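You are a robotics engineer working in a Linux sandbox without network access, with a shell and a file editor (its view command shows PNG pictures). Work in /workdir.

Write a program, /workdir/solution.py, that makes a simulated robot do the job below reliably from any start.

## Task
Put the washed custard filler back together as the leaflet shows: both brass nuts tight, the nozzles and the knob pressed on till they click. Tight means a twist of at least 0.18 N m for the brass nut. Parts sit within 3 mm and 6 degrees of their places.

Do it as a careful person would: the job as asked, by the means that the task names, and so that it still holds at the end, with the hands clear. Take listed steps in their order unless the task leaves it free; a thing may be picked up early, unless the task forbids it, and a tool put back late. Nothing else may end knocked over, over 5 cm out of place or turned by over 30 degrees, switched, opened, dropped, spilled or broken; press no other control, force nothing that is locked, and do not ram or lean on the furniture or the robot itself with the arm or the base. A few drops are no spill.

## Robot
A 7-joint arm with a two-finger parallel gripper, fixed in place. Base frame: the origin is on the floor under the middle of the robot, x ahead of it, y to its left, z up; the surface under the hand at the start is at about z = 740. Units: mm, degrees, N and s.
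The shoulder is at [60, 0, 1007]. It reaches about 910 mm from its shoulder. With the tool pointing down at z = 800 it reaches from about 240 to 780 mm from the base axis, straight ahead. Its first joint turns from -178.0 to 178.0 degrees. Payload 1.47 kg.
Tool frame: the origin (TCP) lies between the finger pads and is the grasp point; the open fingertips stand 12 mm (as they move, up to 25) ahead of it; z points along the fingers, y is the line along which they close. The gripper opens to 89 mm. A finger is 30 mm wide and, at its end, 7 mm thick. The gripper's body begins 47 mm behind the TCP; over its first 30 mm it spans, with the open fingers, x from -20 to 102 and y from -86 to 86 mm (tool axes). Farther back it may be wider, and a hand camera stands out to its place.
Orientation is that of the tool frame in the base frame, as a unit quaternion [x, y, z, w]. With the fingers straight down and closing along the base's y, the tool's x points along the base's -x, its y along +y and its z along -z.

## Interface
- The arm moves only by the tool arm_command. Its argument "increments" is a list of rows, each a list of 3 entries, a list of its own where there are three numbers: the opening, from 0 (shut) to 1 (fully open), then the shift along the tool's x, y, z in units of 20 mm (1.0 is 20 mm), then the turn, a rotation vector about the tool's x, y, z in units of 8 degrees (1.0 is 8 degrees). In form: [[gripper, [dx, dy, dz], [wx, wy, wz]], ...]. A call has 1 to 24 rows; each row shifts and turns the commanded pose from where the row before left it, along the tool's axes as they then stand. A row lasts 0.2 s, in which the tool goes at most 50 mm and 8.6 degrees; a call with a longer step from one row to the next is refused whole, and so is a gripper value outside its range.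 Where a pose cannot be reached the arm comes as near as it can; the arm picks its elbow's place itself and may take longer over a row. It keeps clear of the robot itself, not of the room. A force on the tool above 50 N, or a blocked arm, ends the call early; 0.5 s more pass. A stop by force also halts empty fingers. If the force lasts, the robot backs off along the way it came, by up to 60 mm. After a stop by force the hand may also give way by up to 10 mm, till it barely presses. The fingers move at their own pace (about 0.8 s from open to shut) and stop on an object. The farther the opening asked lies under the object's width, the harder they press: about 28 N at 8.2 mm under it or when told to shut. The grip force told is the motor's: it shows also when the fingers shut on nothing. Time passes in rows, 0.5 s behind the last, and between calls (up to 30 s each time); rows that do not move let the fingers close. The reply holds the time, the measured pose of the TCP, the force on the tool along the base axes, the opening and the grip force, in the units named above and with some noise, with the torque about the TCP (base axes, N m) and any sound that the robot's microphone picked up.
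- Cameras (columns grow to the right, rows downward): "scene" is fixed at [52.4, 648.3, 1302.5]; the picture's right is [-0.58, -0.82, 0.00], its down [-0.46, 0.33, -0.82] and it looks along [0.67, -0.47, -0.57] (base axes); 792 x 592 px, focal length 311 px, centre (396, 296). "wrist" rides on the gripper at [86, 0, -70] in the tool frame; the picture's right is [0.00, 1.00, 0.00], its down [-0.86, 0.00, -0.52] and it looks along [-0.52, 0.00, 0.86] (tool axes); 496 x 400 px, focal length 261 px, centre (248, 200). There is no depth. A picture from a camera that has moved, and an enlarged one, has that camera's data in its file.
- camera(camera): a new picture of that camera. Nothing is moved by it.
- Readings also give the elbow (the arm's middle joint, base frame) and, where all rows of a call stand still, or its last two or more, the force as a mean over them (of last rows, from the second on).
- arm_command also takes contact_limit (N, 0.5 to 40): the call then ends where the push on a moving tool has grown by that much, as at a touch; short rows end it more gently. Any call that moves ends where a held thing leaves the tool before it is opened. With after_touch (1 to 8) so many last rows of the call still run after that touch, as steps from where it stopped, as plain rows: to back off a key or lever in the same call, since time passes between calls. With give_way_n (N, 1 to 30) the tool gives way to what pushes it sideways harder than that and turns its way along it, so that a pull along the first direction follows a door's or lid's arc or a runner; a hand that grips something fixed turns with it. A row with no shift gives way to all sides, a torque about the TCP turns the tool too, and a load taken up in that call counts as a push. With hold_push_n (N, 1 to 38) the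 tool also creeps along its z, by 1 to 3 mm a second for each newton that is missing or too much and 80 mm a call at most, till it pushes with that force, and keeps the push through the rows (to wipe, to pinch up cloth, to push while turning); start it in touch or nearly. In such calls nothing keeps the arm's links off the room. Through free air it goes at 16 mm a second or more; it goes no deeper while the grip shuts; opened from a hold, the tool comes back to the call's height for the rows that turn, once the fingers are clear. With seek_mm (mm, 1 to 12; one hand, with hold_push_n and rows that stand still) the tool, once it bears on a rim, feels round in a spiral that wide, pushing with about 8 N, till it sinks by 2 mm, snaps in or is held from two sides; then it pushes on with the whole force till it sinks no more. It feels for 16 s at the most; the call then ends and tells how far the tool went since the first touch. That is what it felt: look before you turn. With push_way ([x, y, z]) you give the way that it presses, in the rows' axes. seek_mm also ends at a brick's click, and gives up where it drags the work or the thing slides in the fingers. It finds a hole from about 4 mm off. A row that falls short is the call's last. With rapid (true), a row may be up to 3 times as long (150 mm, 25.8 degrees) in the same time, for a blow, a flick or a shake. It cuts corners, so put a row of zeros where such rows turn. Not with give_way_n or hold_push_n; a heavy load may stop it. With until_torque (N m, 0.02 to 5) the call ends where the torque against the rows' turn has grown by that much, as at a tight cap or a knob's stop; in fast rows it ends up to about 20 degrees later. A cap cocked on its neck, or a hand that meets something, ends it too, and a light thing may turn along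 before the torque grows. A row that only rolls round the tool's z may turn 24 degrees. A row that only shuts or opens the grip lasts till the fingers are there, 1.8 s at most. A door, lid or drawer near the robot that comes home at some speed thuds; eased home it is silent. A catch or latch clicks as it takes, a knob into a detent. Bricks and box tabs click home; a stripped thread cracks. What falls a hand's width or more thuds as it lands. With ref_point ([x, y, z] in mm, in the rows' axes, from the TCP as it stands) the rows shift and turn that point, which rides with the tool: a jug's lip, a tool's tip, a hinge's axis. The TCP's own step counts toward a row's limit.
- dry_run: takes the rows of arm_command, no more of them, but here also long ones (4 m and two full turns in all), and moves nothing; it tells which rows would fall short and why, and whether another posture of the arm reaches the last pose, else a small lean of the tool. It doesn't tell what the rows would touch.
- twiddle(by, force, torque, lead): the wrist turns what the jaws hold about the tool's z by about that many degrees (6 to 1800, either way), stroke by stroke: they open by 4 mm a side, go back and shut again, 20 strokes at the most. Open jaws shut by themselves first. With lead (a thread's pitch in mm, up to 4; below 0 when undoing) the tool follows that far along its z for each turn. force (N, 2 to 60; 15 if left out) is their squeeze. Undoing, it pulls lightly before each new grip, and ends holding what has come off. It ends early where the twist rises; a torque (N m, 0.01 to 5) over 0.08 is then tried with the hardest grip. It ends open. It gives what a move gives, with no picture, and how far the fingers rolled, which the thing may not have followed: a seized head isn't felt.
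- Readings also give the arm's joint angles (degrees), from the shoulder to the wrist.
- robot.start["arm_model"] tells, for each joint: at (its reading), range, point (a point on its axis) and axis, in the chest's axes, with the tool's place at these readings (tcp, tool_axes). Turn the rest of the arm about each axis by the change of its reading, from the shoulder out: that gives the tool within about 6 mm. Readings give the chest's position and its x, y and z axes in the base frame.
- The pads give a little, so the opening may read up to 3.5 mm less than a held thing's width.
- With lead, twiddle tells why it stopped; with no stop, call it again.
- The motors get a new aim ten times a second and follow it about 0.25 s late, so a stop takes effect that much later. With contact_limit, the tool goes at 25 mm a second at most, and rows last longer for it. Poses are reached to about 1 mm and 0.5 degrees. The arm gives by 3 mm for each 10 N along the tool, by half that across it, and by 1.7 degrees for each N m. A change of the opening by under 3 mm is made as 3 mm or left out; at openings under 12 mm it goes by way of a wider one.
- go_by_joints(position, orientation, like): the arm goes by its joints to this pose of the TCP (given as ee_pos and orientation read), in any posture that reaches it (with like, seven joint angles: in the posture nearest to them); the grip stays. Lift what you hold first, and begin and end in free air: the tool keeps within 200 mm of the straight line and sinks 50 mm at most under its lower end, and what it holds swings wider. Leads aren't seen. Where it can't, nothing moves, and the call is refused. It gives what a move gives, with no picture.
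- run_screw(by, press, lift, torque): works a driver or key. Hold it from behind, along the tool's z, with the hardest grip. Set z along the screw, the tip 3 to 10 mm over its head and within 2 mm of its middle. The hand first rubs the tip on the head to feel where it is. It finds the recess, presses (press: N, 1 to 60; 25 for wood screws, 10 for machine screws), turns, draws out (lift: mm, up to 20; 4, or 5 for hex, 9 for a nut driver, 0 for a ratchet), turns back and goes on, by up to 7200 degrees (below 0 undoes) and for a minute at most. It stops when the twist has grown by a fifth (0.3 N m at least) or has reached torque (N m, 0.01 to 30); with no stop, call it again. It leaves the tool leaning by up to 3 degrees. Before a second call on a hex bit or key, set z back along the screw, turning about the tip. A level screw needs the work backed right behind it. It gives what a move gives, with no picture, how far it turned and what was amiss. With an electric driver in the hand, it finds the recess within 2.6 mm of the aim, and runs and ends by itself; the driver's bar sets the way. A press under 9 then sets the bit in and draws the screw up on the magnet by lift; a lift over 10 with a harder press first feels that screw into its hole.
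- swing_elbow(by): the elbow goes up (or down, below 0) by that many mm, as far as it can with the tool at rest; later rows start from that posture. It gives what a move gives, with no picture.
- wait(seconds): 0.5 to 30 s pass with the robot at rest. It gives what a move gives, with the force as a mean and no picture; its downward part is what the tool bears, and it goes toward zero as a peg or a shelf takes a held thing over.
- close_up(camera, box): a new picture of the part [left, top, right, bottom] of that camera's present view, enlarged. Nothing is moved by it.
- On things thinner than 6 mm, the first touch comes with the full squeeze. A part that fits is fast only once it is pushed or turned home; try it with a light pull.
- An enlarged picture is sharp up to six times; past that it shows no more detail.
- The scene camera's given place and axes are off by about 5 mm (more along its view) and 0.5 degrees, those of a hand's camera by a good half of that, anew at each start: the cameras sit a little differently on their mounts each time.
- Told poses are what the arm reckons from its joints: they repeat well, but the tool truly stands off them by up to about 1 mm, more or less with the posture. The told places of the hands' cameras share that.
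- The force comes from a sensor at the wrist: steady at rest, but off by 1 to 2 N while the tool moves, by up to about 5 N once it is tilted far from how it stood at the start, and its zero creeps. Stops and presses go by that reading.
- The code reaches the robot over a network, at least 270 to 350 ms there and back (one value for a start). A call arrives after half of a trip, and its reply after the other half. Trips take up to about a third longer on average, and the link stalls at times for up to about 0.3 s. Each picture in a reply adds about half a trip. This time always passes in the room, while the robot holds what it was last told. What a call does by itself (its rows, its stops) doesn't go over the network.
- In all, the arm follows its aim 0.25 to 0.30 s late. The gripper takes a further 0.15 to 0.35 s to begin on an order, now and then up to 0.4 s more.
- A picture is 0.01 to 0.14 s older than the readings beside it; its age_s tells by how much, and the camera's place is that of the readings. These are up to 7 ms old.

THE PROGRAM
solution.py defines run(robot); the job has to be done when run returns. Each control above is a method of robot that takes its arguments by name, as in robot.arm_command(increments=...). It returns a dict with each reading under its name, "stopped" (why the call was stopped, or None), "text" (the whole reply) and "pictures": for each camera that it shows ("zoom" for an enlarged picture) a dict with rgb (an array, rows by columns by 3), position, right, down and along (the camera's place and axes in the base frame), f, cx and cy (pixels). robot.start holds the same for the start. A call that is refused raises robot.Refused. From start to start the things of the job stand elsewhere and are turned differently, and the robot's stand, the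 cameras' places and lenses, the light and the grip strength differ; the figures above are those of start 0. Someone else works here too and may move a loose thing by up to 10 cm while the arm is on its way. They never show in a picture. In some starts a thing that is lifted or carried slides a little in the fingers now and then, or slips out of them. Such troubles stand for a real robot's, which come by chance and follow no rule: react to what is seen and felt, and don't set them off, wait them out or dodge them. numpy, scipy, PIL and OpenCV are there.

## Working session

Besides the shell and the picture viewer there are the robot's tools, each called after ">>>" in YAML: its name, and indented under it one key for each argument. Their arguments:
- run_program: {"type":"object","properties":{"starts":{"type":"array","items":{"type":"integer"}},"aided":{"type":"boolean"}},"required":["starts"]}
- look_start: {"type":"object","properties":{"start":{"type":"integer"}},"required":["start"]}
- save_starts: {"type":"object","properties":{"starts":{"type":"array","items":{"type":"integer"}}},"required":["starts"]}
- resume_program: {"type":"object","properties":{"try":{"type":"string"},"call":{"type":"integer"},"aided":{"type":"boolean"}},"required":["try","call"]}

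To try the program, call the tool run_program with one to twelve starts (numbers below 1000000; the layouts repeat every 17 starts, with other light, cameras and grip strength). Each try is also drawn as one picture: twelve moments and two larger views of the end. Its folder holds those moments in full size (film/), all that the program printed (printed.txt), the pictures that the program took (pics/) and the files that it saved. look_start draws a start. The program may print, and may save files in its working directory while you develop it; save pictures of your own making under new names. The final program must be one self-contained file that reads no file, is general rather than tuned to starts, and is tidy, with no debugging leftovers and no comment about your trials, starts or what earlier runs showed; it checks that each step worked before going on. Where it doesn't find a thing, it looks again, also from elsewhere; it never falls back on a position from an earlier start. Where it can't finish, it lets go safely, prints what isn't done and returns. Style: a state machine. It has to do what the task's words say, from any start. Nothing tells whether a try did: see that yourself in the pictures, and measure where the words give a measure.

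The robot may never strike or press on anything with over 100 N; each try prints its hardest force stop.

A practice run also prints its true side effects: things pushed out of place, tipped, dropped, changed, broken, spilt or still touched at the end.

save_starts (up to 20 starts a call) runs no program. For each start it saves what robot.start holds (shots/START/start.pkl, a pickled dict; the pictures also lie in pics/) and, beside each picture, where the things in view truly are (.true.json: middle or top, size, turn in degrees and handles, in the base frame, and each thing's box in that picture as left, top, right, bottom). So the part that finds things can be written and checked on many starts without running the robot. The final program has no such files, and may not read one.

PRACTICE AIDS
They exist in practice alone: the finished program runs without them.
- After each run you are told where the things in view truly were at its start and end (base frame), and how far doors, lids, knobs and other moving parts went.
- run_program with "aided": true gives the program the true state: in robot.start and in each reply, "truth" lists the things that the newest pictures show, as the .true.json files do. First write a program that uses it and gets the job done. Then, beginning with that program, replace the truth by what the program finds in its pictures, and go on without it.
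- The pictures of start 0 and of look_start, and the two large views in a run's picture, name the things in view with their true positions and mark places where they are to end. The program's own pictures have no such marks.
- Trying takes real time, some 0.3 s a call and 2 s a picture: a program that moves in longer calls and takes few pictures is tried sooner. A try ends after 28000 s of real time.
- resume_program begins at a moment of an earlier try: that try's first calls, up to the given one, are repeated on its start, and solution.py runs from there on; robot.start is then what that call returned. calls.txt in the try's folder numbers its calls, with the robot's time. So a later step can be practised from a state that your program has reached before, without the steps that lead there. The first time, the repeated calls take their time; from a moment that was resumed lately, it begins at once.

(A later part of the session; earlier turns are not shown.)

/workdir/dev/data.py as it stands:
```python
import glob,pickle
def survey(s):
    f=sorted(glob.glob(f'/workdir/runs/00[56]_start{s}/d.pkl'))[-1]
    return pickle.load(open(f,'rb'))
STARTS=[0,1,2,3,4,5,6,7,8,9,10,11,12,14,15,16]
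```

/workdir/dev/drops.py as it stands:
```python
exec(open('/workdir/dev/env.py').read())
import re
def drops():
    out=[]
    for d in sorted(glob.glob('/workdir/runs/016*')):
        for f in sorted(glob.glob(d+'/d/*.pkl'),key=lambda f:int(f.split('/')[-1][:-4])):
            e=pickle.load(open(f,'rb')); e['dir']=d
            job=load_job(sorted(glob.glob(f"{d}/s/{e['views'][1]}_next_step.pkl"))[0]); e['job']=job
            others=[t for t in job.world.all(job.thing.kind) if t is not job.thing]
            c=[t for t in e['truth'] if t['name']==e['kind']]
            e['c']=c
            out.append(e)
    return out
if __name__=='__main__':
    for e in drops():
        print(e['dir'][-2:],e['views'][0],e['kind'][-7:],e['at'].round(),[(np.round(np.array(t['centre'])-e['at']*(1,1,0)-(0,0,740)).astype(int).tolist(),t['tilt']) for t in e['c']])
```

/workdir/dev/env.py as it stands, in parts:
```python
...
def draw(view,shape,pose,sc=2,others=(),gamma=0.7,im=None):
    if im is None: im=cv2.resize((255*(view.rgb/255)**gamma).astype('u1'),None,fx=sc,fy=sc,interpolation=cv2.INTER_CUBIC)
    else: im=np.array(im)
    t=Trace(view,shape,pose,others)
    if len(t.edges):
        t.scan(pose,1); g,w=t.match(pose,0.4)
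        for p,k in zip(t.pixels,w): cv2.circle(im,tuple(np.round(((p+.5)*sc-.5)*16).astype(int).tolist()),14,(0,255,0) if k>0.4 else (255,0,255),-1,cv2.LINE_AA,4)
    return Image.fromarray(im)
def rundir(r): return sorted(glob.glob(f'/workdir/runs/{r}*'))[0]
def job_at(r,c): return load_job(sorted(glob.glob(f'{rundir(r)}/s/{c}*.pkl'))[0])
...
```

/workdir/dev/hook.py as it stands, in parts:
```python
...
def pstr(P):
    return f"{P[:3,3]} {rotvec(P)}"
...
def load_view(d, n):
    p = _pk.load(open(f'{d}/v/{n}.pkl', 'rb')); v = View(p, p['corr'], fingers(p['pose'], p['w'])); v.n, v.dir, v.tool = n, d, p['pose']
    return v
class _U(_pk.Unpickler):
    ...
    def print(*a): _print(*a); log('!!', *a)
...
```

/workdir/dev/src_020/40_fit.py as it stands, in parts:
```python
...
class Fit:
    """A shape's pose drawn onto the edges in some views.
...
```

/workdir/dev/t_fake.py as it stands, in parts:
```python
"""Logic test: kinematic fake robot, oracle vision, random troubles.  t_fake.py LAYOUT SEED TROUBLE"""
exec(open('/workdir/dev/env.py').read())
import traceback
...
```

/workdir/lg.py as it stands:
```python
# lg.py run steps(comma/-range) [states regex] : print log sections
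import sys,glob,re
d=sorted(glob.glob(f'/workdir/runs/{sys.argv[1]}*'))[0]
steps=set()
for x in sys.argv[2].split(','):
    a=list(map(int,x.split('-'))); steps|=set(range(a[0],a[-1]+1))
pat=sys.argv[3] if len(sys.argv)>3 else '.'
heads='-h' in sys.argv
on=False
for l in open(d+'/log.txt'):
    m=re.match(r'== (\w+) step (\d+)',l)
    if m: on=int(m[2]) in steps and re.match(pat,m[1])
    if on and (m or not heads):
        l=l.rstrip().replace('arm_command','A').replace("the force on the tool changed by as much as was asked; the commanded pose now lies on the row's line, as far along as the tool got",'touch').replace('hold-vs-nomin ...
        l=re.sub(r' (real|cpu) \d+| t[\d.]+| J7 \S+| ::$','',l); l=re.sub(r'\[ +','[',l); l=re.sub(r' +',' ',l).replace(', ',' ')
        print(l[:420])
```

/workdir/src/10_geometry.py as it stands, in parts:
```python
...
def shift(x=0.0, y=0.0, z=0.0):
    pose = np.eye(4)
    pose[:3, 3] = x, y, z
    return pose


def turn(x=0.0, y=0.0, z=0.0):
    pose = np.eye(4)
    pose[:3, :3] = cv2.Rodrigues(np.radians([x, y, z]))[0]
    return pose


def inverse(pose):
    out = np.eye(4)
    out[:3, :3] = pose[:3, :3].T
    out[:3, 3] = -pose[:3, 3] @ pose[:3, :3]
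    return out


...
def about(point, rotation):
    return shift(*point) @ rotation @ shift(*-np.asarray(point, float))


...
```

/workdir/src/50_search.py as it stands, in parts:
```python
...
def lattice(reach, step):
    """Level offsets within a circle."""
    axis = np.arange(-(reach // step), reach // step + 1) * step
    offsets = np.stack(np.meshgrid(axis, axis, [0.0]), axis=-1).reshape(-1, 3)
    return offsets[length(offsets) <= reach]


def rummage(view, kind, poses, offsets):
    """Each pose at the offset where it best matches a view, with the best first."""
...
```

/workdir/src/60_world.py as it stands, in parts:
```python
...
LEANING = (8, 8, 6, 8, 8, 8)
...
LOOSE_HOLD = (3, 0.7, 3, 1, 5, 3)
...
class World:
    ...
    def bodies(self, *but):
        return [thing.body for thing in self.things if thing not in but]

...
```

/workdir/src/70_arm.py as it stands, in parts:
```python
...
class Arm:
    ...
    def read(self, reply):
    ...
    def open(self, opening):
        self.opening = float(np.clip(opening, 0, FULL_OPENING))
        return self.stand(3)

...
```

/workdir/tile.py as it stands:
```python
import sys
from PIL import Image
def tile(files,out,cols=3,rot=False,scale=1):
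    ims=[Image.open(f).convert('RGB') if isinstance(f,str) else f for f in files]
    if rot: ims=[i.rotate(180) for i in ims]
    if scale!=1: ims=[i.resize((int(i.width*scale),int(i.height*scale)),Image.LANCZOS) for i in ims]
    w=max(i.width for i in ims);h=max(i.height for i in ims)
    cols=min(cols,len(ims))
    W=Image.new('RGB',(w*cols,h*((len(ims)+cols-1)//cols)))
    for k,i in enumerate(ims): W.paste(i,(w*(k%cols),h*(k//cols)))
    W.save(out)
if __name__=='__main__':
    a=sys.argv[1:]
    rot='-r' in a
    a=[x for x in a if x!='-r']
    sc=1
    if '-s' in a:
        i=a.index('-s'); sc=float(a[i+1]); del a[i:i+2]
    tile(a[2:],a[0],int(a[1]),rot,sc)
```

View /tmp/a.png

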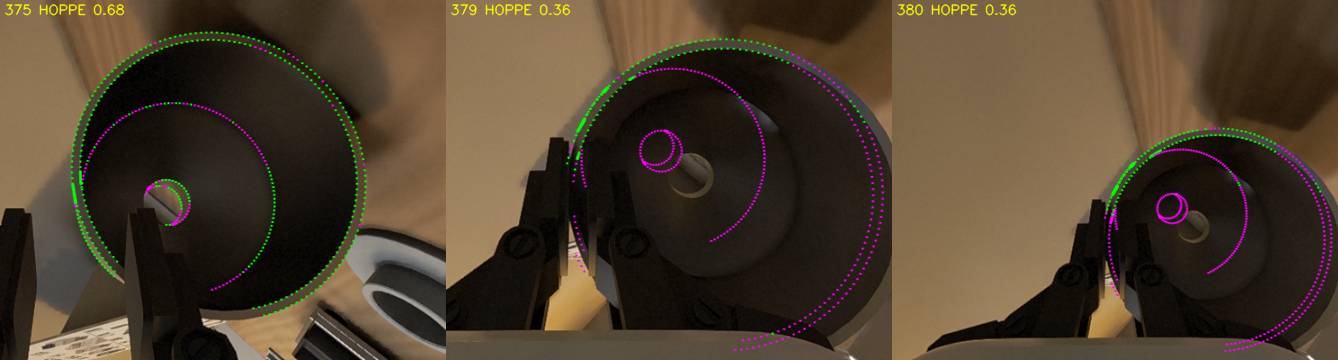

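```bash
cd /workdir && cat src/40_fit.py; sed -n 1,135p src/50_search.py
```

```text
# ---------------------------------------------------------------- pictures and model fitting

class View:
    """One picture with its camera pose and the things that block it, as (shape, pose) pairs."""

    def __init__(self, picture, correction=np.eye(4), screens=()):
        self.told = shift(*picture["position"])
        axes = np.column_stack([picture["right"], picture["down"], picture["along"]])
        self.told[:3, :3] = Rotation.from_matrix(axes).as_matrix()
        self.pose = self.told @ correction
        self.focal = float(picture["f"])
        self.centre = np.array([picture["cx"], picture["cy"]], float) - 0.5
        self.rgb = np.asarray(picture["rgb"], np.float32)
        self.size = np.array(self.rgb.shape[1::-1])
        self.tone = 16 * np.sqrt(cv2.GaussianBlur(self.rgb, (0, 0), 0.8) + 12)
        self.screens = list(screens)
        self.colours = {}

    @property
    def eye(self):
        return self.pose[:3, 3]

    def depth(self, points):
        return (points - self.eye) @ self.pose[:3, 2]

    def project(self, points):
        local = carry(inverse(self.pose), points)
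        return self.centre + self.focal * local[..., :2] / np.maximum(local[..., 2:], 1.0)

    def project_shifted(self, points, offsets):
        """The pixels of the points, one row for each offset."""
        local = np.float32(carry(inverse(self.pose), points)) + np.float32(offsets @ self.pose[:3, :3])[:, None]
        return np.float32(self.centre) + local[..., :2] * (self.focal / np.maximum(local[..., 2:], 1))

    def on_level(self, pixels, height):
        rays = with_z((pixels - self.centre) / self.focal, 1) @ self.pose[:3, :3].T
        return self.eye + rays * (height - self.eye[2]) / np.minimum(rays[:, 2:], -1e-3)

    def contains(self, pixels, border=3):
        return np.all((pixels > border) & (pixels < self.size - 1 - border), axis=-1)

    def sees(self, points, others=()):
        free = self.contains(self.project(points)) & (self.depth(points) > 20)
        for blockers, margin in ((self.screens, 2.0), (others, 0.6)):
            for shape, pose in blockers:
                back = inverse(pose)
                free[free] = ~shape.hides(carry(back, points[free]), carry(back, self.eye), margin)
        return free

    def open_area(self, others=()):
        """1 where the picture is not blocked by the hand or by one of the other things, else 0."""
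        area = np.ones(self.rgb.shape[:2], np.float32)
        area[int(max(0, self.centre[1] + 0.68 * self.focal)):] = 0
        for shape, pose in [*self.screens, *others]:
            for solid in shape.solids:
                points = carry(pose, solid.edges[::3, 0])
                pixels = self.project(points[self.depth(points) > 20])
                if len(pixels):
                    cv2.fillConvexPoly(area, cv2.convexHull(pixels.astype(np.int32)), 0)
        return cv2.erode(area, np.ones((5, 5)), borderValue=0)

    def colour(self, name):
        """How well each pixel shows a colour (0 to 1), judged against the wood of the table."""
        if name not in self.colours:
            red, green, blue = np.moveaxis(np.log(cv2.GaussianBlur(self.rgb, (0, 0), 0.7) + 8), 2, 0)
            tint = np.stack([green, red - green, blue - green], axis=-1)
            woody = (red - blue > 0.5) & (np.abs(red - green - 0.33) < 0.13) & (red > 4.25)
            wood = np.median(tint[woody], axis=0) if woody.mean() > 0.03 else (4.9, 0.27, -0.47)
            light, warm, cool = np.moveaxis(tint - np.float32(wood), 2, 0)
            grey = ramp(cool - warm, 0.25, 0.45) * ramp(cool - warm, 1.2, 1.0)
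            steel = np.maximum(ramp(warm, -0.04, -0.14), ramp(light, -0.5, -0.9))
            pale_brass = ramp(light, 0.1, 0.3) * ramp(warm, -0.08, -0.16) * ramp(cool, 0.35, 0.2)
            bare = np.minimum(ramp(np.hypot(1.5 * warm, cool), 0.3, 0.12), ramp(light, -0.9, -0.5))
            self.colours = {"wood": bare, "steel": steel, "grey": grey,
                            "light": grey * ramp(light, -0.25, 0.1), "dark": grey * ramp(light, -0.1, -0.35),
                            "red": ramp(warm, 0.35, 0.55) * ramp(cool, -0.25, -0.05),
                            "blue": ramp(cool - warm, 0.95, 1.2),
                            "brass": np.maximum(ramp(cool, -0.12, -0.3), pale_brass)}
        return self.colours[name]


def ramp(values, zero, one):
    return np.clip((values - zero) / (one - zero), 0, 1)


def sample(image, pixels):
    return cv2.remap(image, pixels.astype(np.float32), None, cv2.INTER_LINEAR, borderMode=cv2.BORDER_REPLICATE)


class Trace:
    """The contours of a shape in one view, and the picture's edges that lie across them."""

    def __init__(self, view, shape, pose, others=(), whole=False):
        edges, silhouette = shape.contours(carry(inverse(pose), view.eye))
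        seen = np.ones(len(edges), bool) if whole else view.sees(carry(pose, edges[:, 0]), others)
        self.view, self.edges, self.silhouette = view, edges[seen], silhouette[seen]
        self.share = seen.mean() if len(seen) else 0.0

    def place(self, pose):
        self.points = carry(pose, self.edges[:, 0])
        self.pixels = self.view.project(self.points)
        self.along = unit(self.view.project(carry(pose, self.edges[:, 0] + 0.1 * self.edges[:, 1])) - self.pixels)
        self.across = self.along[:, ::-1] * (1, -1)
        self.scale = self.view.focal / self.view.depth(self.points)

    def scan(self, pose, reach):
        """Find the edges within `reach` mm on either side of each contour point."""
        self.place(pose)
        half = int(np.clip(reach * np.median(self.scale), 3, 45)) + 2
        steps = np.arange(-half, half + 1.0)
        line = self.pixels[:, None] + steps[:, None] * self.across[:, None]
        left, middle, right = (sample(self.view.tone, line + k * self.along[:, None]) for k in (-1.5, 0, 1.5))
        mean = (left + middle + right) / 3
        slope = length(mean[:, 2:] - mean[:, :-2]) / 2
        slant = length(right - left)[:, 2:-2] / 3
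        a, b, c = slope[:, :-2], slope[:, 1:-1], slope[:, 2:]
        peak = (b >= a) & (b > c)
        self.offsets = steps[2:-2] + np.where(peak, (a - c) / np.minimum(2 * (a - 2 * b + c), -1e-6), 0)
        self.strength = peak * b ** 2 / (b ** 2 + 4.0 ** 2 + 4 * slant ** 2)
        self.merit = self.strength * (b / (b + 20))

    def match(self, pose, tolerance):
        """The offset (pixels) from each contour point to its best edge, and the weight of that match."""
        moved = np.sum((self.view.project(carry(pose, self.edges[:, 0])) - self.pixels) * self.across, axis=1)
        gaps = self.offsets - moved[:, None]
        closeness = np.exp(-0.5 * (gaps / np.maximum(tolerance * self.scale, 0.8)[:, None]) ** 2)
        best = np.arange(len(gaps)), np.argmax(self.merit * closeness, axis=1)
        return gaps[best], self.strength[best] * closeness[best]

    def jacobian(self, pivot):
        """Pixels across the contour for each mm of shift and each degree of turn about the pivot."""
        slope = np.sum(self.across * (self.pixels - self.view.centre), axis=1) / self.view.focal
        push = with_z(self.across, -slope) @ self.view.pose[:3, :3].T * self.scale[:, None]
        return np.hstack([push, np.radians(np.cross(self.points - pivot, push))])


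class Fit:
    """A shape's pose drawn onto the edges in some views.

    `spread` is how far the guess may be off: three shifts and three turns along the axes of `frame`.
    `score` is the share of the visible contours that found an edge."""

    def __init__(self, views, shape, guess, spread, reach=5.0, others=(), frame=np.eye(4)):
        self.pose, self.score, self.traces = guess, 0.0, []
        axes = np.kron(np.eye(2), frame[:3, :3])
        prior = axes @ np.diag(np.asarray(spread, float) ** -2) @ axes.T
        for tolerance in [t for t in (8, 5, 3, 2, 1.2, 0.7, 0.4, 0.25) if t <= 0.6 * reach]:
            if not self.traces or tolerance in (3, 0.7):
                traces = [Trace(view, shape, self.pose, others) for view in views]
                self.traces = [t for t in traces if len(t.edges) >= 12]
                if not self.traces:
                    return
            for trace in self.traces:
                trace.scan(self.pose, 2.5 * tolerance)
            for _ in range(5):
                self.improve(shape, guess, prior, tolerance)
        self.score = float(np.mean(np.concatenate([t.match(self.pose, 0.4)[1] for t in self.traces])))

    def improve(self, shape, guess, prior, tolerance):
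        pivot = carry(self.pose, shape.middle)
        strayed = np.append(pivot - carry(guess, shape.middle), rotvec(self.pose @ inverse(guess)))
        matrix, vector = prior.copy(), -prior @ strayed
        for trace in self.traces:
            gaps, weights = trace.match(self.pose, tolerance)
            rows = trace.jacobian(pivot)
            weights = weights / (2 * np.maximum(tolerance * trace.scale, 0.8)) ** 2
            matrix += rows.T @ (rows * weights[:, None])
            vector += rows.T @ (gaps * weights)
        step = np.linalg.solve(matrix, vector)
        self.pose = shift(*step[:3]) @ about(pivot, turn(*step[3:])) @ self.pose


def calibrate(views, shape, pose):
    """The hand camera's true place on its mount, from views of one upright thing at several rolls."""
    correction = np.eye(4)
    prior = np.diag(np.array([50, 50, 0.01, 0.01, 0.01, 20, 4, 4, 4, 0.4, 0.4, 0.4]) ** -2.0)
    matches = []
    for view in views:
        fit = Fit([view], shape, pose, (5, 5, 5, 0.5, 0.5, 3), reach=9)
        for trace in fit.traces:
            trace.scan(fit.pose, 1.0)
            gaps, weights = trace.match(fit.pose, 0.3)
            matches.append((trace, trace.pixels + gaps[:, None] * trace.across, weights))
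    for _ in range(4):
        matrix = prior.copy()
        vector = -prior @ np.concatenate([np.zeros(6), correction[:3, 3], rotvec(correction)])
        for trace, found, weights in matches:
            trace.place(pose)
            camera = -trace.jacobian(trace.view.eye) @ np.kron(np.eye(2), trace.view.pose[:3, :3])
            rows = np.hstack([trace.jacobian(pose[:3, 3]), camera])
            matrix += rows.T @ (rows * weights[:, None]) / 25
            vector += rows.T @ (np.sum((found - trace.pixels) * trace.across, axis=1) * weights) / 25
        step = np.linalg.solve(matrix, vector)
        pose = shift(*step[:3]) @ about(pose[:3, 3], turn(*step[3:6])) @ pose
        correction = correction @ shift(*step[6:9]) @ turn(*step[9:])
        for view in views:
            view.pose = view.told @ correction
    return correction, pose

# ---------------------------------------------------------------- finding things

def grain(tone, noise, blur=0.1):
    """The direction of the edges in an image as doubled angles, of length near 1 where they stand out."""
    dx, dy = (cv2.Sobel(tone, cv2.CV_32F, *order) / 8 for order in ((1, 0), (0, 1)))
    xx, xy, yy = (cv2.GaussianBlur(np.einsum("ijk,ijk->ij", a, b), (0, 0), blur)
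                  for a, b in ((dx, dx), (dx, dy), (dy, dy)))
    return np.stack([xx - yy, 2 * xy]) / (xx + yy + noise ** 2)


def peaks(scores, keep, apart):
    """The rows and the columns of the highest scores that lie so many cells apart."""
    scores, found = scores.copy(), []
    for _ in range(keep):
        row, column = np.unravel_index(scores.argmax(), scores.shape)
        scores[max(0, row - apart):row + apart, max(0, column - apart):column + apart] = -np.inf
        found.append((row, column))
    return tuple(np.transpose(found))


def lattice(reach, step):
    """Level offsets within a circle."""
    axis = np.arange(-(reach // step), reach // step + 1) * step
    offsets = np.stack(np.meshgrid(axis, axis, [0.0]), axis=-1).reshape(-1, 3)
    return offsets[length(offsets) <= reach]


def rummage(view, kind, poses, offsets):
    """Each pose at the offset where it best matches a view, with the best first."""
    field = np.dstack([*grain(view.tone, 4.0, 1.0), view.colour(kind.colour)]) * view.open_area()[..., None]
    found = []
    for pose in poses:
        trace = Trace(view, kind.shape, pose, whole=True)
        trace.edges = spaced(trace.edges, 66)
        trace.place(pose)
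        u, v = trace.across.T
        edges = sample(field, view.project_shifted(trace.points, offsets))
        inner = carry(pose, trace.edges[::3, 0] - 1.2 * (trace.edges[::3, 2] + trace.edges[::3, 3]))
        scores = np.mean(edges[..., 0] * (u * u - v * v) + edges[..., 1] * 2 * u * v, axis=1)
        scores += 0.3 * sample(field, view.project_shifted(inner, offsets))[..., 2].mean(axis=1)
        found.append((scores.max(), shift(*offsets[scores.argmax()]) @ pose))
    return [pose for _, pose in sorted(found, key=lambda hit: -hit[0])]


def spaced(rows, count):
    return rows[np.int32(fractions(count, 1) * len(rows))]


def sphere(count):
    """Directions spread evenly all round."""
    z, angle = 1 - 2 * fractions(count, 1), np.pi * (3 - np.sqrt(5)) * np.arange(count)
    return with_z(np.sqrt(1 - z * z)[:, None] * np.stack([np.cos(angle), np.sin(angle)], axis=1), z)


def jitter(turns, rotvecs):
    return Rotation.from_rotvec(rotvecs).as_matrix() @ turns


SIDES = sphere(120)


@functools.cache
def portraits(shape):
    """What a shape shows to each of the SIDES, and how rich in edges that is.

    A portrait has 64 contour points, 64 points a step along the contour, 32 just inside and 32 just outside."""
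    points, counts = [], []
    for side in SIDES:
        edges, silhouette = shape.contours(shape.middle + 350 * side)
        lines, rim = spaced(edges, 64), edges[silhouette]
        out = unit(np.cross(rim[:, 1], side))
        out *= 2.5 * np.sign(np.sum(out * (rim[:, 2] + rim[:, 3]), axis=1))[:, None]
        bare = ~shape.hides(rim[:, 0] + out - 2 * shape.radius * side, 1e4 * side)
        rim, out = spaced(rim[bare, 0], 32), spaced(out[bare], 32)
        points.append(np.vstack([lines[:, 0], lines[:, 0] + lines[:, 1], rim - out, rim + out]))
        counts.append(len(edges))
    return np.float32(points - shape.middle), np.sqrt(counts / np.mean(counts))


class Swarm:
    """Searches a few views for a thing in any pose: many random poses are rated, and the best ones climb uphill."""

    def __init__(self, views, kind, floor, others, random):
        self.views, self.kind, self.floor, self.random = views, kind, floor, random
        self.hull = kind.shape.skin[np.unique(np.argmax(SIDES @ kind.shape.skin.T, axis=1))] - kind.shape.middle
        self.fields = []
        for view in views:
            fresh = view.open_area()
            colour = view.colour(kind.colour) * (fresh + view.open_area(others)) / 2
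            for shape, pose in others:
                for pixel in view.project(carry(pose, Trace(view, shape, pose).edges[:, 0])):
                    cv2.circle(fresh, np.int32(pixel + 0.5).tolist(), 2, 0.3, -1)
            edges = grain(view.tone, 2.5, 1.0) * fresh
            self.fields.append(np.dstack([*edges, colour, colour + 2 * np.hypot(*edges) ** 2]))

    def blurred(self, blur):
        """The fields blurred by so many mm, with the edges kept about as strong."""
        gain = np.float32([max(1, blur / 2)] * 2 + [1, 1])
        return [gain * cv2.GaussianBlur(field, (0, 0), blur * view.focal / (view.eye[2] - TABLE))
                for view, field in zip(self.views, self.fields)]

    def rate(self, places, turns, fields):
        scores, (points, richness) = np.zeros(len(places)), portraits(self.kind.shape)
        for view, field in zip(self.views, fields):
            sides = np.argmax(((view.eye - places)[:, None] @ turns)[:, 0] @ SIDES.T, axis=1)
            local = points[sides] @ np.float32(turns.transpose(0, 2, 1) @ view.pose[:3, :3])
            local += np.float32(carry(inverse(view.pose), places))[:, None]
            pixels = np.float32(view.centre) + local[..., :2] * (view.focal / np.maximum(local[..., 2:], 1))
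            u, v = np.moveaxis(pixels[:, 64:128] - pixels[:, :64], 2, 0)
            edges, colours = sample(field, pixels[:, :64]), sample(field, pixels[:, 128:])[..., 2]
            normals = np.stack([v * v - u * u, -2 * u * v]) / (u * u + v * v + 1e-4)
            agreement = edges[..., 0] * normals[0] + edges[..., 1] * normals[1]
            one_way = np.hypot(*np.mean(agreement * normals, axis=2))
            scores += (agreement.mean(axis=1) - 0.7 * one_way) * richness[sides]
            scores += 0.3 * colours[:, :32].mean(axis=1) - 0.15 * colours[:, 32:].mean(axis=1)
        return scores / len(self.views) - np.maximum(self.least_heights(turns) - places[:, 2] - 2, 0) / 30

    def least_heights(self, turns):
        return self.floor - (turns[:, 2] @ self.hull.T).min(axis=1)

    def scatter(self, room, count=100000):
        """Random poses near the points of `room` that show edges or the colour; half of them lie about level."""
        random, room = self.random, room[:len(room) // 50 * 50]
        hints = [sample(field, view.project(room).reshape(50, -1, 2))[..., 3].ravel() + 1e-3
                 for view, field in zip(self.views, self.blurred(self.kind.shape.radius / 3))]
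        odds = np.prod(hints, axis=0, dtype=float) ** (3 / len(hints))
        places = random.choice(room, count, p=odds / odds.sum()) + random.normal(0, 3, (count, 3))
        turns = Rotation.from_quat(random.normal(size=(count, 4))).as_matrix()
        level = np.array([(turn(z=yaw) @ rest)[:3, :3] for rest in self.kind.rests for yaw in range(0, 360, 3)])
        turns[::2] = jitter(random.choice(level, count // 2), random.normal(0, 0.2, (count // 2, 3)))
        places[:, 2] = np.maximum(places[:, 2], self.least_heights(turns))
        return places, turns

    def search(self, room):
        """The likeliest poses with the middle near a point of `room`, as (score, pose) with the best first."""
```

```bash
cd /workdir && cat dev/env.py; cat dev/t_hv.py | head -60; cat dev/hook.py
```

```text
import glob,pickle,json,sys,time
sys.path.insert(0,'/workdir')
for f in sorted(glob.glob('/workdir/src/*.py')): exec(compile(open(f).read(),f,'exec'))
DEV={}
exec(compile(open('/workdir/dev/hook.py').read(),'hook','exec'))
from PIL import Image
from tile import tile
np.set_printoptions(precision=2,suppress=True,linewidth=200)
exec(open('/workdir/dev/data.py').read())
def mkview(d,corr=np.eye(4)): return View(d,corr,fingers(d['pose'],d['w']) if 'pose' in d else ())
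def draw(view,shape,pose,sc=2,others=(),gamma=0.7,im=None):
    if im is None: im=cv2.resize((255*(view.rgb/255)**gamma).astype('u1'),None,fx=sc,fy=sc,interpolation=cv2.INTER_CUBIC)
    else: im=np.array(im)
    t=Trace(view,shape,pose,others)
    if len(t.edges):
        t.scan(pose,1); g,w=t.match(pose,0.4)
        for p,k in zip(t.pixels,w): cv2.circle(im,tuple(np.round(((p+.5)*sc-.5)*16).astype(int).tolist()),14,(0,255,0) if k>0.4 else (255,0,255),-1,cv2.LINE_AA,4)
    return Image.fromarray(im)
def rundir(r): return sorted(glob.glob(f'/workdir/runs/{r}*'))[0]
def job_at(r,c): return load_job(sorted(glob.glob(f'{rundir(r)}/s/{c}*.pkl'))[0])
def world_of(s):
    d=_U(open(f'/workdir/dev/w/{s}.pkl','rb')).load(); W=World.__new__(World)
    W.table,W.leaflet,W.floor=d['table'],(LEAFLET_BOARD,d['leaflet']),TABLE
    W.random=np.random.default_rng(0); W.things=[Thing(*t) for t in d['things']]; W.supports=[(SUPPORT,t.pose) for t in W.things if t.kind in PLATES]
    return W
def birdseye(views,W,h=752,cell=1.25,half=(560,300)):
    x,y=np.meshgrid(np.arange(-half[0],half[0],cell),np.arange(half[1],-half[1],-cell)); P=carry(W.table,np.stack([x,y,0*x],-1)); P[...,2]=h
    tot=0;ws=1e-9
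    for v in views:
        px=v.project(P); w=(sample(v.open_area(),px)>0.99)*((v.eye[2]-h)/length(P-v.eye))**60+0.
        tot=tot+w[...,None]*sample(v.rgb,px); ws=ws+w
    ws=ws-1e-9+1e-300
    im=(255*(tot/ws[...,None]/255)**0.7).astype('u1').copy()
    for t in W.things:
        p=carry(inverse(W.table)@t.pose,t.kind.shape.skin); c=np.stack([(p[:,0]+half[0])/cell,(half[1]-p[:,1])/cell],1)
        cv2.polylines(im,[cv2.convexHull(c.astype(np.int32))],True,(0,255,0),1)
    r=carry(inverse(W.table),SHOULDER); cv2.putText(im,f'robot {r[0]:.0f} {r[1]:.0f}',(5,15),0,0.5,(255,255,0))
    return Image.fromarray(im)
__name__='x'
exec(open('/workdir/dev/drops.py').read())
E=drops(); ims=[]; res=pickle.load(open('/tmp/hunt_res.pkl','rb'))
for i in eval(sys.argv[1]):
    e=E[i]; kind=e['job'].thing.kind; v=load_view(e['dir'],e['views'][0])
    im=np.array(draw(v,kind.shape,res[i][7] if res[i][7] is not None else shift(z=5000),1))
    for c in e['c']: cv2.drawMarker(im,v.project(np.array(c['centre'])).astype(int).tolist(),(0,255,255),0,8)
    ims.append(Image.fromarray(im[:340,48:448]))
W_,H=400,340; n=4
o=Image.new('RGB',(W_*n,H*((len(ims)+n-1)//n)))
for k,im in enumerate(ims): o.paste(im,(k%n*W_,k//n*H))
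o.save('/tmp/a.png')


# ================================================================ DEV HOOKS (not part of the final program)
import pickle as _pk, os as _os, time as _time, sys as _sys, re as _re, traceback as _tb, io as _io
from PIL import Image as _Im
np.set_printoptions(precision=2, suppress=True, linewidth=200)
cv2.setNumThreads(1)
_LOG = open('log.txt', 'w', buffering=1) if DEV.get('live') else None
_S = dict(calls=0, pic=0, state='', clock=0, job=None)
import builtins as _bi
def log(*a):
    _bi.print(*a, file=_LOG)
def pstr(P):
    return f"{P[:3,3]} {rotvec(P)}"
class _Spy:
    def __init__(s, r): s._r = r; s.start = r.start; s.Refused = r.Refused
    def __getattr__(s, name):
        f = getattr(s._r, name)
        def g(**kw):
            r = f(**kw); _S['calls'] += 1
            opts = {k: (np.round(v, 2).tolist()) for k, v in kw.items() if k not in ('increments', 'camera', 'box')}
            if 'clock' in r:
                _S['clock'] = r['clock']
                known = ('clock', 'ee_pos', 'orientation', 'contact_force', 'mean force', 'torque', 'gripper_width', 'grasp_force', 'joint angles', 'elbow', 'chest', 'joints allow')
                extra = ' | '.join(l for l in r['text'].splitlines() if l.strip() and not l.startswith(known))
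                log(f"   #{_S['calls']} t{r['clock']} {name}[{len(kw.get('increments', []))}] {opts or ''} p{r['ee_pos']} F{r.get('mean force', r['contact_force'])} T{r['torque']} w{r['gripper_width']} g{r['grasp_force']} J7 {','.join(str(round(x)) for x in r['joint angles'] + r['elbow'])} :: {extra}")
            elif name == 'dry_run':
                if 'fall short' in r['text'] or _S['calls'] < 5: log('   dry', r['text'])
            elif 'truth' in r: _S['truth'] = r['truth']
            return r
        return g
_look = Arm.look
def _look2(self, *a, **k):
    v = _look(self, *a, **k); v.n = _S['calls']
    _os.makedirs('v', exist_ok=True)
    _pk.dump(dict(rgb=v.rgb.astype('u1'), position=v.told[:3, 3], right=v.told[:3, 0], down=v.told[:3, 1], along=v.told[:3, 2], f=v.focal, cx=v.centre[0] + .5, cy=v.centre[1] + .5, pose=self.pose, w=self.width, corr=self.correction), open(f'v/{v.n}.pkl', 'wb'))
    return v
_KINDS = {k: v for k, v in list(globals().items()) if isinstance(v, Kind)}
_fit = Fit.__init__
_FITS = []
def _fit2(self, views, shape, guess, *a, **k):
    _fit(self, views, shape, guess, *a, **k)
    if _S['state'] in ('sweep', 'take_stock') or shape is TABLE_TOP.shape: return
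    name = ([n for n, v in _KINDS.items() if v.shape is shape] + ['?'])[0]
    n = [getattr(v, 'n', -1) for v in views]
    log(f"      fit {name} v{n} score {self.score:.2f} n{sum(len(t.edges) for t in self.traces)} at {carry(self.pose, shape.middle)} moved {carry(self.pose, shape.middle) - carry(guess, shape.middle)} {rotvec(self.pose @ inverse(guess))}")
    for t in self.traces:
        _FITS.append(dict(n=getattr(t.view, 'n', -1), name=name, state=_S['state'], pose=self.pose, guess=guess, score=self.score, px=t.view.project(carry(self.pose, t.edges[:, 0])).astype('f4'), w=t.match(self.pose, 0.4)[1].astype('f2')))
_GLOBAL = {}
for _k, _v in list(globals().items()):
    if isinstance(_v, Shape): _GLOBAL[_k] = _v
    if isinstance(_v, Kind): _GLOBAL[_k] = _v; _GLOBAL[_k + '.shape'] = _v.shape
for _i, _v in enumerate(STEPS): _GLOBAL[f'step{_i}'] = _v
_IDS = {id(v): k for k, v in _GLOBAL.items()}
class _P(_pk.Pickler):
    def persistent_id(s, o):
        if isinstance(o, _Spy): return 'robot'
        if isinstance(o, View) and hasattr(o, 'n'): return ('view', getattr(o, 'dir', _os.getcwd()), o.n, o.pose.tolist())
        return _IDS.get(id(o))
def load_view(d, n):
    p = _pk.load(open(f'{d}/v/{n}.pkl', 'rb')); v = View(p, p['corr'], fingers(p['pose'], p['w'])); v.n, v.dir, v.tool = n, d, p['pose']
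    return v
class _U(_pk.Unpickler):
    robot = None
    def persistent_load(s, k):
        if k == 'robot': return s.robot
        if isinstance(k, tuple):
            v = load_view(k[1], k[2]); v.pose = np.array(k[3]); return v
        return _GLOBAL[k]
    def find_class(s, m, n):
        return globals()[n] if n in ('Job', 'Arm', 'World', 'Thing', 'Grip', 'View', 'Step') else super().find_class(m, n)
def _save(job, name):
    import types
    m = types.ModuleType('solmod'); _sys.modules['solmod'] = m
    for c in (Job, Arm, World, Thing, Grip, View, Step): c.__module__ = 'solmod'; setattr(m, c.__name__, c)
    _os.makedirs('s', exist_ok=True)
    _P(open(f"s/{_S['calls']}_{name}.pkl", 'wb')).dump(job)
    _pk.dump(_FITS, open('fits.pkl', 'wb'))
def load_job(path, robot=None):
    u = _U(open(path, 'rb')); u.robot = robot
    return u.load()
def run(robot):
    Arm.look = _look2; Fit.__init__ = _fit2
    global print
    _print = globals().get('print', _bi.print)
    def print(*a): _print(*a); log('!!', *a)
    robot = _Spy(robot); t0 = _time.time()
    if DEV.get('resume'):
        job = load_job(DEV['resume'], robot); base = _os.path.basename(DEV['resume'])[:-4].split('_', 1)
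        _S['calls'] = int(base[0]); state = getattr(job, base[1])
        if 'ee_pos' in robot.start: job.arm.read(robot.start)
    else:
        job = Job(robot); state = job.sweep
    if DEV.get('noscrew'):
        def screw(self):
            self.let_go(); self.withdraw(); return self.next_step
        Job.screw = screw
    if DEV.get('code'):
        env = dict(globals(), job=job, arm=job.arm, robot=robot, state=state); exec(DEV['code'], env); state = env['state']
    try:
        while state:
            _S['state'] = name = state.__name__
            _save(job, name)
            done = len(STEPS) - len(job.steps)
            if name == 'choose' and done >= DEV.get('until', 99): break
            extra = ''
            if job.hold is not None and job.steps:
                try: extra = f"hold-vs-nominal {pstr(job.hold @ job.grip.tool)} to-seat {pstr(inverse(job.host.pose @ job.seat) @ job.arm.pose @ job.hold)}"
                except Exception: pass
            log(f"== {name} step {done} {job.steps[0].kind.name if job.steps else ''} call {_S['calls']} t{_S['clock']} real {_time.time() - t0:.0f} cpu {_time.process_time():.0f} {extra}")
            state = job.advance(state) if hasattr(job, 'advance') else state()
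            if name == 'take_stock':
                for t in job.world.things: log('   ', t.kind.name, round(t.score, 2), t.middle, round(heading(t.pose[:3, 0])), round(angle_between(t.pose[:3, 2], UP)))
                log('    correction', pstr(job.arm.correction))
    except Exception:
        log(_tb.format_exc()); print(_tb.format_exc()[-600:])
    _save(job, 'end')
    print('left', len(job.steps), 't', _S['clock'], 'real', round(_time.time() - t0), 'cpu', round(_time.process_time()))
```

```bash
cd /workdir && export OMP_NUM_THREADS=1 && cat > /tmp/t1.py <<'E'
__name__='x'
exec(open('/workdir/dev/env.py').read())
d=rundir('023_start59')
for call,(a,b) in (('377_',(379,380)),('380_',(383,384)),('384_',(387,388)),('388_',(391,392))):
    job=job_at('023_start59',call); thing=job.thing; shape=thing.kind.shape; others=job.world.bodies(thing)
    view,whole=load_view(d,a),load_view(d,b); tool=view.tool; guess=tool@job.hold
    pivot=(guess@job.grip.frame)[:3,3]
    def rep(tag,f): print('  ',tag,round(f.score,2),pstr(inverse(tool)@f.pose@job.grip.tool))
    print(call)
    rep('wide',Fit([view],shape,guess,LEANING,14,others,tool))
    t=time.time()
    swings=[about(pivot,turn(*angle*tool[:3,1]))@guess for angle in np.arange(-60,60,200/shape.radius)]
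    hits=rummage(whole,thing.kind,swings,lattice(16,1)@(tool@turn(x=90))[:3,:3].T)[:3]
    for h in hits: rep('swing+wide',Fit([view,whole],shape,h,LEANING,14,others,tool))
    print(time.time()-t)
E
python3 /tmp/t1.py
```

```text
377_
   wide 0.36 [ -6.31  -1.6  -14.91] [ 0.1  11.14 -5.7 ]
   swing+wide 0.36 [-11.73  -2.15 -14.79] [  0.04  14.51 -11.32]
   swing+wide 0.38 [ -7.17  -4.54 -11.35] [-4.35 15.04 -5.92]
   swing+wide 0.34 [-11.69  -1.83 -14.36] [ -0.05  14.24 -10.96]
2.4850196838378906
380_
   wide 0.31 [-4.71 -1.56 -9.28] [-3.58  7.93 -4.15]
   swing+wide 0.3 [ -7.15  -4.44 -10.75] [-4.62 15.27 -5.57]
   swing+wide 0.32 [ -3.18  -2.47 -13.12] [-2.13 10.41 -2.45]
   swing+wide 0.33 [-14.25  -0.97 -14.78] [  0.98  14.68 -13.97]
1.5750715732574463
384_
   wide 0.32 [-4.79 -2.06 -8.37] [-4.62  8.96 -3.84]
   swing+wide 0.3 [ 0.59 -5.5  -7.22] [-9.12 14.33  2.7 ]
   swing+wide 0.35 [ -7.69  -3.94 -11.83] [-3.58 14.91 -6.73]
   swing+wide 0.37 [-13.03  -1.32 -13.4 ] [ -0.15  14.43 -12.19]
2.2656071186065674
388_
   wide 0.31 [-5.45 -1.86 -8.09] [-4.56  8.9  -4.5 ]
   swing+wide 0.39 [-5.21 -5.47 -9.65] [-6.31 15.42 -3.59]
   swing+wide 0.36 [-13.64  -0.39 -15.72] [  1.92  13.83 -13.39]
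   swing+wide 0.33 [ -3.52  -3.16 -13.2 ] [-2.44 11.38 -2.42]
1.2915019989013672
```

```bash
cd /workdir && export OMP_NUM_THREADS=1 && cat > /tmp/t1.py <<'E'
__name__='x'
exec(open('/workdir/dev/env.py').read())
d=rundir('023_start59')
late=job_at('023_start59','398_')
job=job_at('023_start59','377_'); thing=job.thing; shape=thing.kind.shape; others=job.world.bodies(thing)
view,whole=load_view(d,379),load_view(d,380); tool=view.tool; guess=tool@job.hold
def rep(tag,f): print('  ',tag,round(f.score,2),pstr(inverse(tool)@f.pose@job.grip.tool))
print('frame in tool',pstr(job.grip.hold@job.grip.frame))
f=Fit([view],shape,tool@late.hold,LOOSE_HOLD,6,others,tool); rep('late',f)
rng=np.random.default_rng(0); fs=[]
pivot=(guess@job.grip.frame)[:3,3]
for i in range(150):
    g=shift(*rng.normal(0,2,3))@about(pivot,turn(*rng.normal(0,7,3)))@guess
    fs.append(Fit([view],shape,g,LEANING,9,others,tool))
fs.sort(key=lambda f:-f.score)
for f in fs[:12]: rep('rand',f)
tile([draw(view,shape,guess,1.3),draw(view,shape,fs[0].pose,1.3)],'/tmp/a.png',2)
E
python3 /tmp/t1.py
```

```text
frame in tool [ 0.    0.   22.32] [  0. -42.   0.]
   late 0.22 [-6.   -0.39 -5.41] [ 0.22  7.31 -1.52]
   rand 0.61 [-8.07 -1.62 -3.2 ] [-9.09  2.95 -9.64]
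   rand 0.61 [ 1.55 -4.07  5.28] [-18.54   4.6    1.56]
   rand 0.61 [ 1.69 -4.08  5.38] [-18.66   4.63   1.71]
   rand 0.61 [-3.69 -3.16  0.77] [-13.5    3.73  -4.41]
   rand 0.61 [-8.77 -1.27 -3.89] [ -8.31   2.8  -10.52]
   rand 0.61 [-3.38 -3.24  1.05] [-13.82   3.79  -4.04]
   rand 0.61 [-11.88   0.45  -6.92] [ -4.9    2.15 -14.5 ]
   rand 0.6 [-7.51 -1.84 -2.69] [-9.65  3.03 -8.96]
   rand 0.6 [-7.65 -1.79 -2.81] [-9.51  3.02 -9.12]
   rand 0.6 [-6.81 -2.14 -2.02] [-10.4    3.19  -8.1 ]
   rand 0.6 [-3.3  -3.26  1.12] [-13.89   3.81  -3.95]
   rand 0.6 [-2.71 -3.4   1.65] [-14.48   3.9   -3.27]
```

View /tmp/a.png

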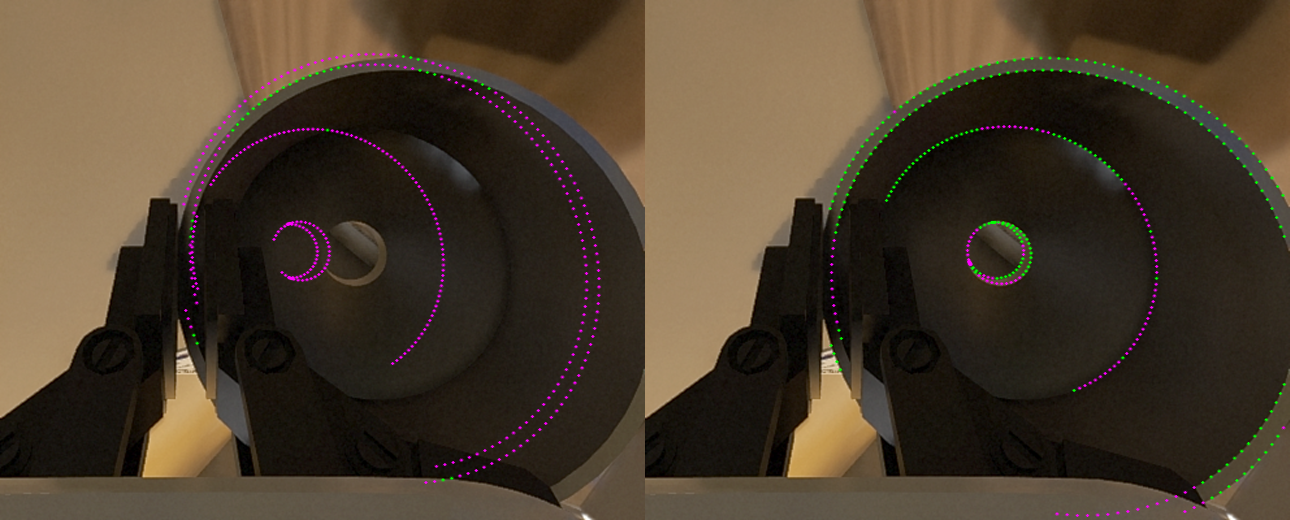

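```bash
cd /workdir && export OMP_NUM_THREADS=1 && rm -rf dev/src_023 && cp -r src dev/src_023 && cat > /tmp/t1.py <<'E'
__name__='x'
exec(open('/workdir/dev/env.py').read())
d=rundir('023_start59')
for call,(a,b) in (('377_',(379,380)),('380_',(383,384)),('384_',(387,388)),('388_',(391,392))):
    job=job_at('023_start59',call); thing=job.thing; shape=thing.kind.shape; others=job.world.bodies(thing)
    view,whole=load_view(d,a),load_view(d,b); tool=view.tool; guess=tool@job.hold
    fr=job.grip.frame
    def rep(tag,f): print('  ',tag,round(f.score,2),pstr(inverse(tool)@f.pose@job.grip.tool))
    print(call)
    t=time.time()
    swings=[guess@fr@turn(y=angle)@turn(x=sag)@inverse(fr) for angle in np.arange(-60,60,200/shape.radius) for sag in (0,-6,6,-12,12)]
    hits=rummage(whole,thing.kind,swings,lattice(16,1)@(tool@turn(x=90))[:3,:3].T)[:3]
    for h in hits: rep('swing+sag',Fit([view,whole],shape,h,LOOSE_HOLD,4,others,tool))
    print(time.time()-t)
E
python3 /tmp/t1.py; python3 lg.py 023_start33 2 | cut -c1-200 | grep -v '^ fit' | head -70
```

```text
377_
   swing+sag 0.42 [-10.    -1.56  -2.62] [-4.6  17.13 -5.42]
   swing+sag 0.56 [-7.55 -1.9  -3.14] [-9.32  2.87 -9.02]
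   swing+sag 0.4 [-10.52  -1.36  -2.51] [-4.26 17.31 -5.81]
4.365575075149536
380_
   swing+sag 0.37 [-14.15  -0.81   2.96] [-8.43 20.74 -9.82]
   swing+sag 0.4 [-10.3   -1.14  -2.63] [-4.23 17.3  -5.73]
   swing+sag 0.4 [-8.9  -1.62 -2.08] [-5.16 17.21 -4.23]
2.9635426998138428
384_
   swing+sag 0.38 [-13.9   -0.89   2.39] [-7.95 20.36 -9.55]
   swing+sag 0.38 [-7.43 -0.35 -7.36] [ 0.16 12.31 -3.45]
   swing+sag 0.39 [-10.23  -1.27  -2.37] [-4.49 17.46 -5.68]
3.1107938289642334
388_
   swing+sag 0.38 [-10.47  -1.39  -2.33] [-4.49 17.48 -5.75]
   swing+sag 0.37 [-12.75  -0.59  -3.07] [-3.1  17.75 -8.2 ]
   swing+sag 0.6 [-7.65 -1.83 -3.12] [-9.21  2.92 -9.06]
3.0047197341918945
== choose step 2 wear plate call 96
== approach step 2 wear plate call 96
 #98 A[13] p[-30.5 544.9 856.6] F[0.1 0.5 0.2] T[-0.08 0.01 -0.01] w72.3 g0.1
 #100 A[3] p[-29.8 546.3 799.9] F[-0.1 0.4 0.2] T[-0.06 -0.01 0.0] w72.3 g0.1
== pick step 2 wear plate call 100
 #102 A[6] {cl: 5} p[-30.2 546.9 774.7] F[0.0 0.3 0.1] T[-0.05 0.01 0.0] w72.3 g0.1
 #103 A[3] p[-30.2 546.8 774.9] F[-0.22 0.33 -0.03] T[0.01 -0.02 0.01] w57.9 g27.6
== lift step 2 wear plate call 103 H [-0.36 0. 0.57] [0. 0. 0.] to-seat [-377.49 -139.19 -63.26] [-0.44 0.46 -0.97]
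 #104 A[4] p[-30.0 546.6 814.8] F[0.0 0.0 -0.2] T[-0.01 0.0 0.0] w44.2 g2.2 :: row 4: the held thing left the tool; the commanded pose is now the measured one
!! wear plate lift: it slipped out of the fingers
== recover step 2 wear plate call 104 H [-0.36 0. 0.57] [0. 0. 0.] to-seat [-377.15 -138.78 -23.36] [-0.37 0.61 -0.83]
 #105 A[1] p[-30.0 546.5 814.9] F[0.09 0.45 -0.15] T[-0.07 -0.02 0.0] w0.0 g20.1
 #106 A[3] p[-30.0 546.5 814.9] F[0.07 0.47 -0.11] T[-0.06 0.01 0.0] w72.3 g0.1
 #107 A[4] p[-29.7 545.7 894.4] F[-0.1 0.7 -0.3] T[-0.11 -0.02 0.0] w72.3 g0.0
== search step 2 wear plate call 107
 #109 A[10] p[28.4 518.1 960.3] F[0.3 0.5 -0.2] T[-0.06 0.04 0.01] w89.0 g0.1
 #112 A[4] p[-76.6 500.6 959.9] F[0.0 0.2 -0.4] T[-0.01 0.03 0.0] w89.0 g0.0
== choose step 2 wear plate call 113
== approach step 2 wear plate call 113
 #115 A[10] p[-27.8 549.2 855.3] F[0.4 0.6 -0.1] T[-0.09 0.05 0.0] w72.0 g0.1
 #117 A[3] p[-30.3 546.2 799.3] F[0.0 0.0 -0.3] T[0.0 0.0 0.0] w72.0 g0.0
== pick step 2 wear plate call 117
 #119 A[6] {cl: 5} p[-29.9 546.6 774.3] F[0.3 0.4 0.2] T[-0.06 0.05 0.0] w72.0 g0.1
 #120 A[3] p[-29.8 546.6 774.7] F[0.38 0.36 0.08] T[-0.08 -0.03 0.03] w57.9 g28.1
== lift step 2 wear plate call 120 H [-0.24 0. 0.39] [0. 0. 0.] to-seat [-377.04 -139.09 -63.29] [-0.52 0.05 -0.82]
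 #121 A[4] p[-29.3 546.0 814.5] F[0.0 0.5 -3.6] T[-0.08 -0.01 -0.01] w57.9 g28.1
== carry step 2 wear plate call 122 H [0.15 0.27 0.42] [-0.07 0.08 0.01] to-seat [-376.18 -139.01 -23.66] [-0.56 0.16 -0.78]
 #124 A[16] p[338.8 388.2 916.6] F[0.2 0.5 -3.7] T[-0.08 0.03 0.0] w57.9 g28.2
== align step 2 wear plate call 124 H [0.15 0.27 0.42] [-0.07 0.08 0.01] to-seat [0.05 -0.23 76.16] [-0.05 0.05 0.14]
 #127 A[3] {cl: 12} p[339.2 388.7 902.1] F[0.2 0.4 -3.7] T[-0.05 0.02 0.0] w57.9 g27.6
== insert step 2 wear plate call 127 H [0.12 0.27 0.32] [-0.07 0.26 0.06] to-seat [-0.27 -0.12 61.82] [-0.03 0.27 0.13]
 #128 A[16] {cl: 6} p[340.4 389.5 842.1] F[0.7 -0.2 -2.2] T[-0.04 0.08 0.01] w57.9 g28.2 :: row 16: touch
== release step 2 wear plate call 128 H [0.12 0.27 0.32] [-0.07 0.26 0.06] to-seat [-0.07 0.7 1.81] [-0.05 0.02 0.13]
 #129 A[3] p[340.4 389.4 842.1] F[0.24 0.25 -0.38] T[-0.02 0.07 0.0] w72.0 g0.0
 #130 A[4] p[339.7 388.5 921.5] F[0.2 0.4 -0.3] T[-0.07 0.02 -0.01] w72.0 g0.0
== verify step 2 wear plate call 130
!! wear plate verify: it is not on its seat
== recover step 2 wear plate call 131
 #132 A[1] p[339.9 388.8 921.9] F[0.15 0.34 -0.05] T[-0.07 -0.01 0.0] w72.0 g0.0
 #133 A[3] p[339.9 388.8 921.9] F[0.13 0.38 -0.06] T[-0.07 0.0 0.0] w72.0 g0.0
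 #134 A[4] p[339.4 388.7 1001.9] F[0.4 0.1 0.3] T[-0.02 0.08 -0.01] w72.0 g0.0
== search step 2 wear plate call 134
 #136 A[15] p[366.3 321.9 959.9] F[0.4 0.5 0.1] T[-0.09 0.05 -0.03] w89.0 g0.1
 #139 A[4] p[267.5 393.4 959.7] F[0.3 0.5 -0.1] T[-0.07 0.03 -0.01] w89.0 g0.0
== next_step step 2 wear plate call 140
```

```bash
cd /workdir && export OMP_NUM_THREADS=1 && python3 lg.py 023_start33 2 'verify|search' | cut -c1-200 | grep 'fit' | tail -14; python3 show.py 023_start33 131 137 -s 1.2; grep -h -A2 '== verify' runs/02[0-3]*/log.txt | grep ' fit ' | awk '{k=$2; if(NR%2==1) a[k]=a[k]" "$5} END{for(k in a) print k,a[k]}'
```

```text
 fit WEAR_PLATE v[137 140] score 0.27 n605 at [390.39 512.57 843.61] moved [-0.32 1.39 0.01] [0. -0.04 -0.73]
 fit WEAR_PLATE v[137 140] score 0.28 n602 at [390.78 510.91 846.14] moved [0.07 -0.27 2.54] [0.7 0.37 -0.67]
 fit WEAR_PLATE v[137 140] score 0.19 n746 at [370.72 560.97 782.4 ] moved [-1.81 -2.49 -0.01] [0.02 -0. 1.39]
 fit WEAR_PLATE v[137 140] score 0.25 n747 at [371.68 561.01 786.28] moved [-0.85 -2.44 3.88] [12.68 -11.74 -1.51]
 fit WEAR_PLATE v[137 140] score 0.25 n689 at [380.93 539.89 797.58] moved [-2.07 -3.68 0.02] [0. -0. -1.72]
 fit WEAR_PLATE v[137 140] score 0.26 n692 at [380.95 543.04 792.07] moved [-2.05 -0.52 -5.49] [0.34 0.5 -1.48]
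 fit WEAR_PLATE v[137 140] score 0.33 n545 at [372.35 528.31 833.74] moved [-1. -0.51 0.01] [-0. 0.02 -3.91]
 fit WEAR_PLATE v[137 140] score 0.29 n485 at [373.48 528.46 831.94] moved [0.13 -0.36 -1.79] [7.07 -0.48 -8.71]
 fit WEAR_PLATE v[137 140] score 0.21 n299 at [379.22 497.87 742.23] moved [10.09 -7.58 0. ] [0.01 0.01 15.38]
 fit WEAR_PLATE v[137 140] score 0.31 n414 at [364.76 504.45 813.97] moved [-4.37 -1. -0.46] [-0.31 3.45 -5.27]
 fit WEAR_PLATE v[137 140] score 0.32 n723 at [345.77 541.31 792.32] moved [-1.12 0.05 0.02] [-0.02 0.03 -1.96]
 fit WEAR_PLATE v[137 140] score 0.50 n717 at [342.4 546.17 785.42] moved [-4.48 4.91 -6.87] [1.47 7.17 0.75]
 fit WEAR_PLATE v[137 140] score 0.12 n607 at [374.31 554.98 742.22] moved [-1.75 3.06 -0.01] [0.01 -0. -1.11]
 fit WEAR_PLATE v[137 140] score 0.25 n679 at [374.62 547.03 800.89] moved [-1.44 -4.89 5.93] [5.18 -1.25 -1.59]
NUT  0.59 0.71 0.60 0.60 0.62 0.61 0.57 0.64
LID  0.82 0.80 0.82 0.82 0.78 0.80 0.82 0.80
GASKET  0.80 0.76 0.81 0.82 0.71 0.80 0.75 0.79
WEAR_PLATE  0.45 0.64 0.58 0.64 0.45 0.46 0.68 0.72
HOUSING  0.81 0.77 0.79 0.79 0.76 0.80 0.76 0.78
FOLLOWER  0.48 0.40 0.45 0.51 0.54 0.37 0.51 0.43
NOZZLE  0.74 0.48 0.75 0.58 0.76 0.77 0.79 0.80 0.69 0.73 0.73 0.73 0.72 0.73 0.73 0.77
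COVER  0.73 0.67 0.67 0.73 0.65 0.75 0.67 0.65
HOPPER  0.75 0.72 0.87 0.79 0.67 0.76 0.76 0.78
KNOB  0.90 0.91 0.91 0.92 0.85 0.88 0.88 0.90
ROTOR  0.81 0.86 0.83 0.82 0.81 0.85 0.83 0.87 0.79 0.84 0.85 0.83 0.82 0.86 0.79 0.86
TRAY  0.81 0.67 0.77 0.75 0.80 0.67 0.83 0.71 0.69
```

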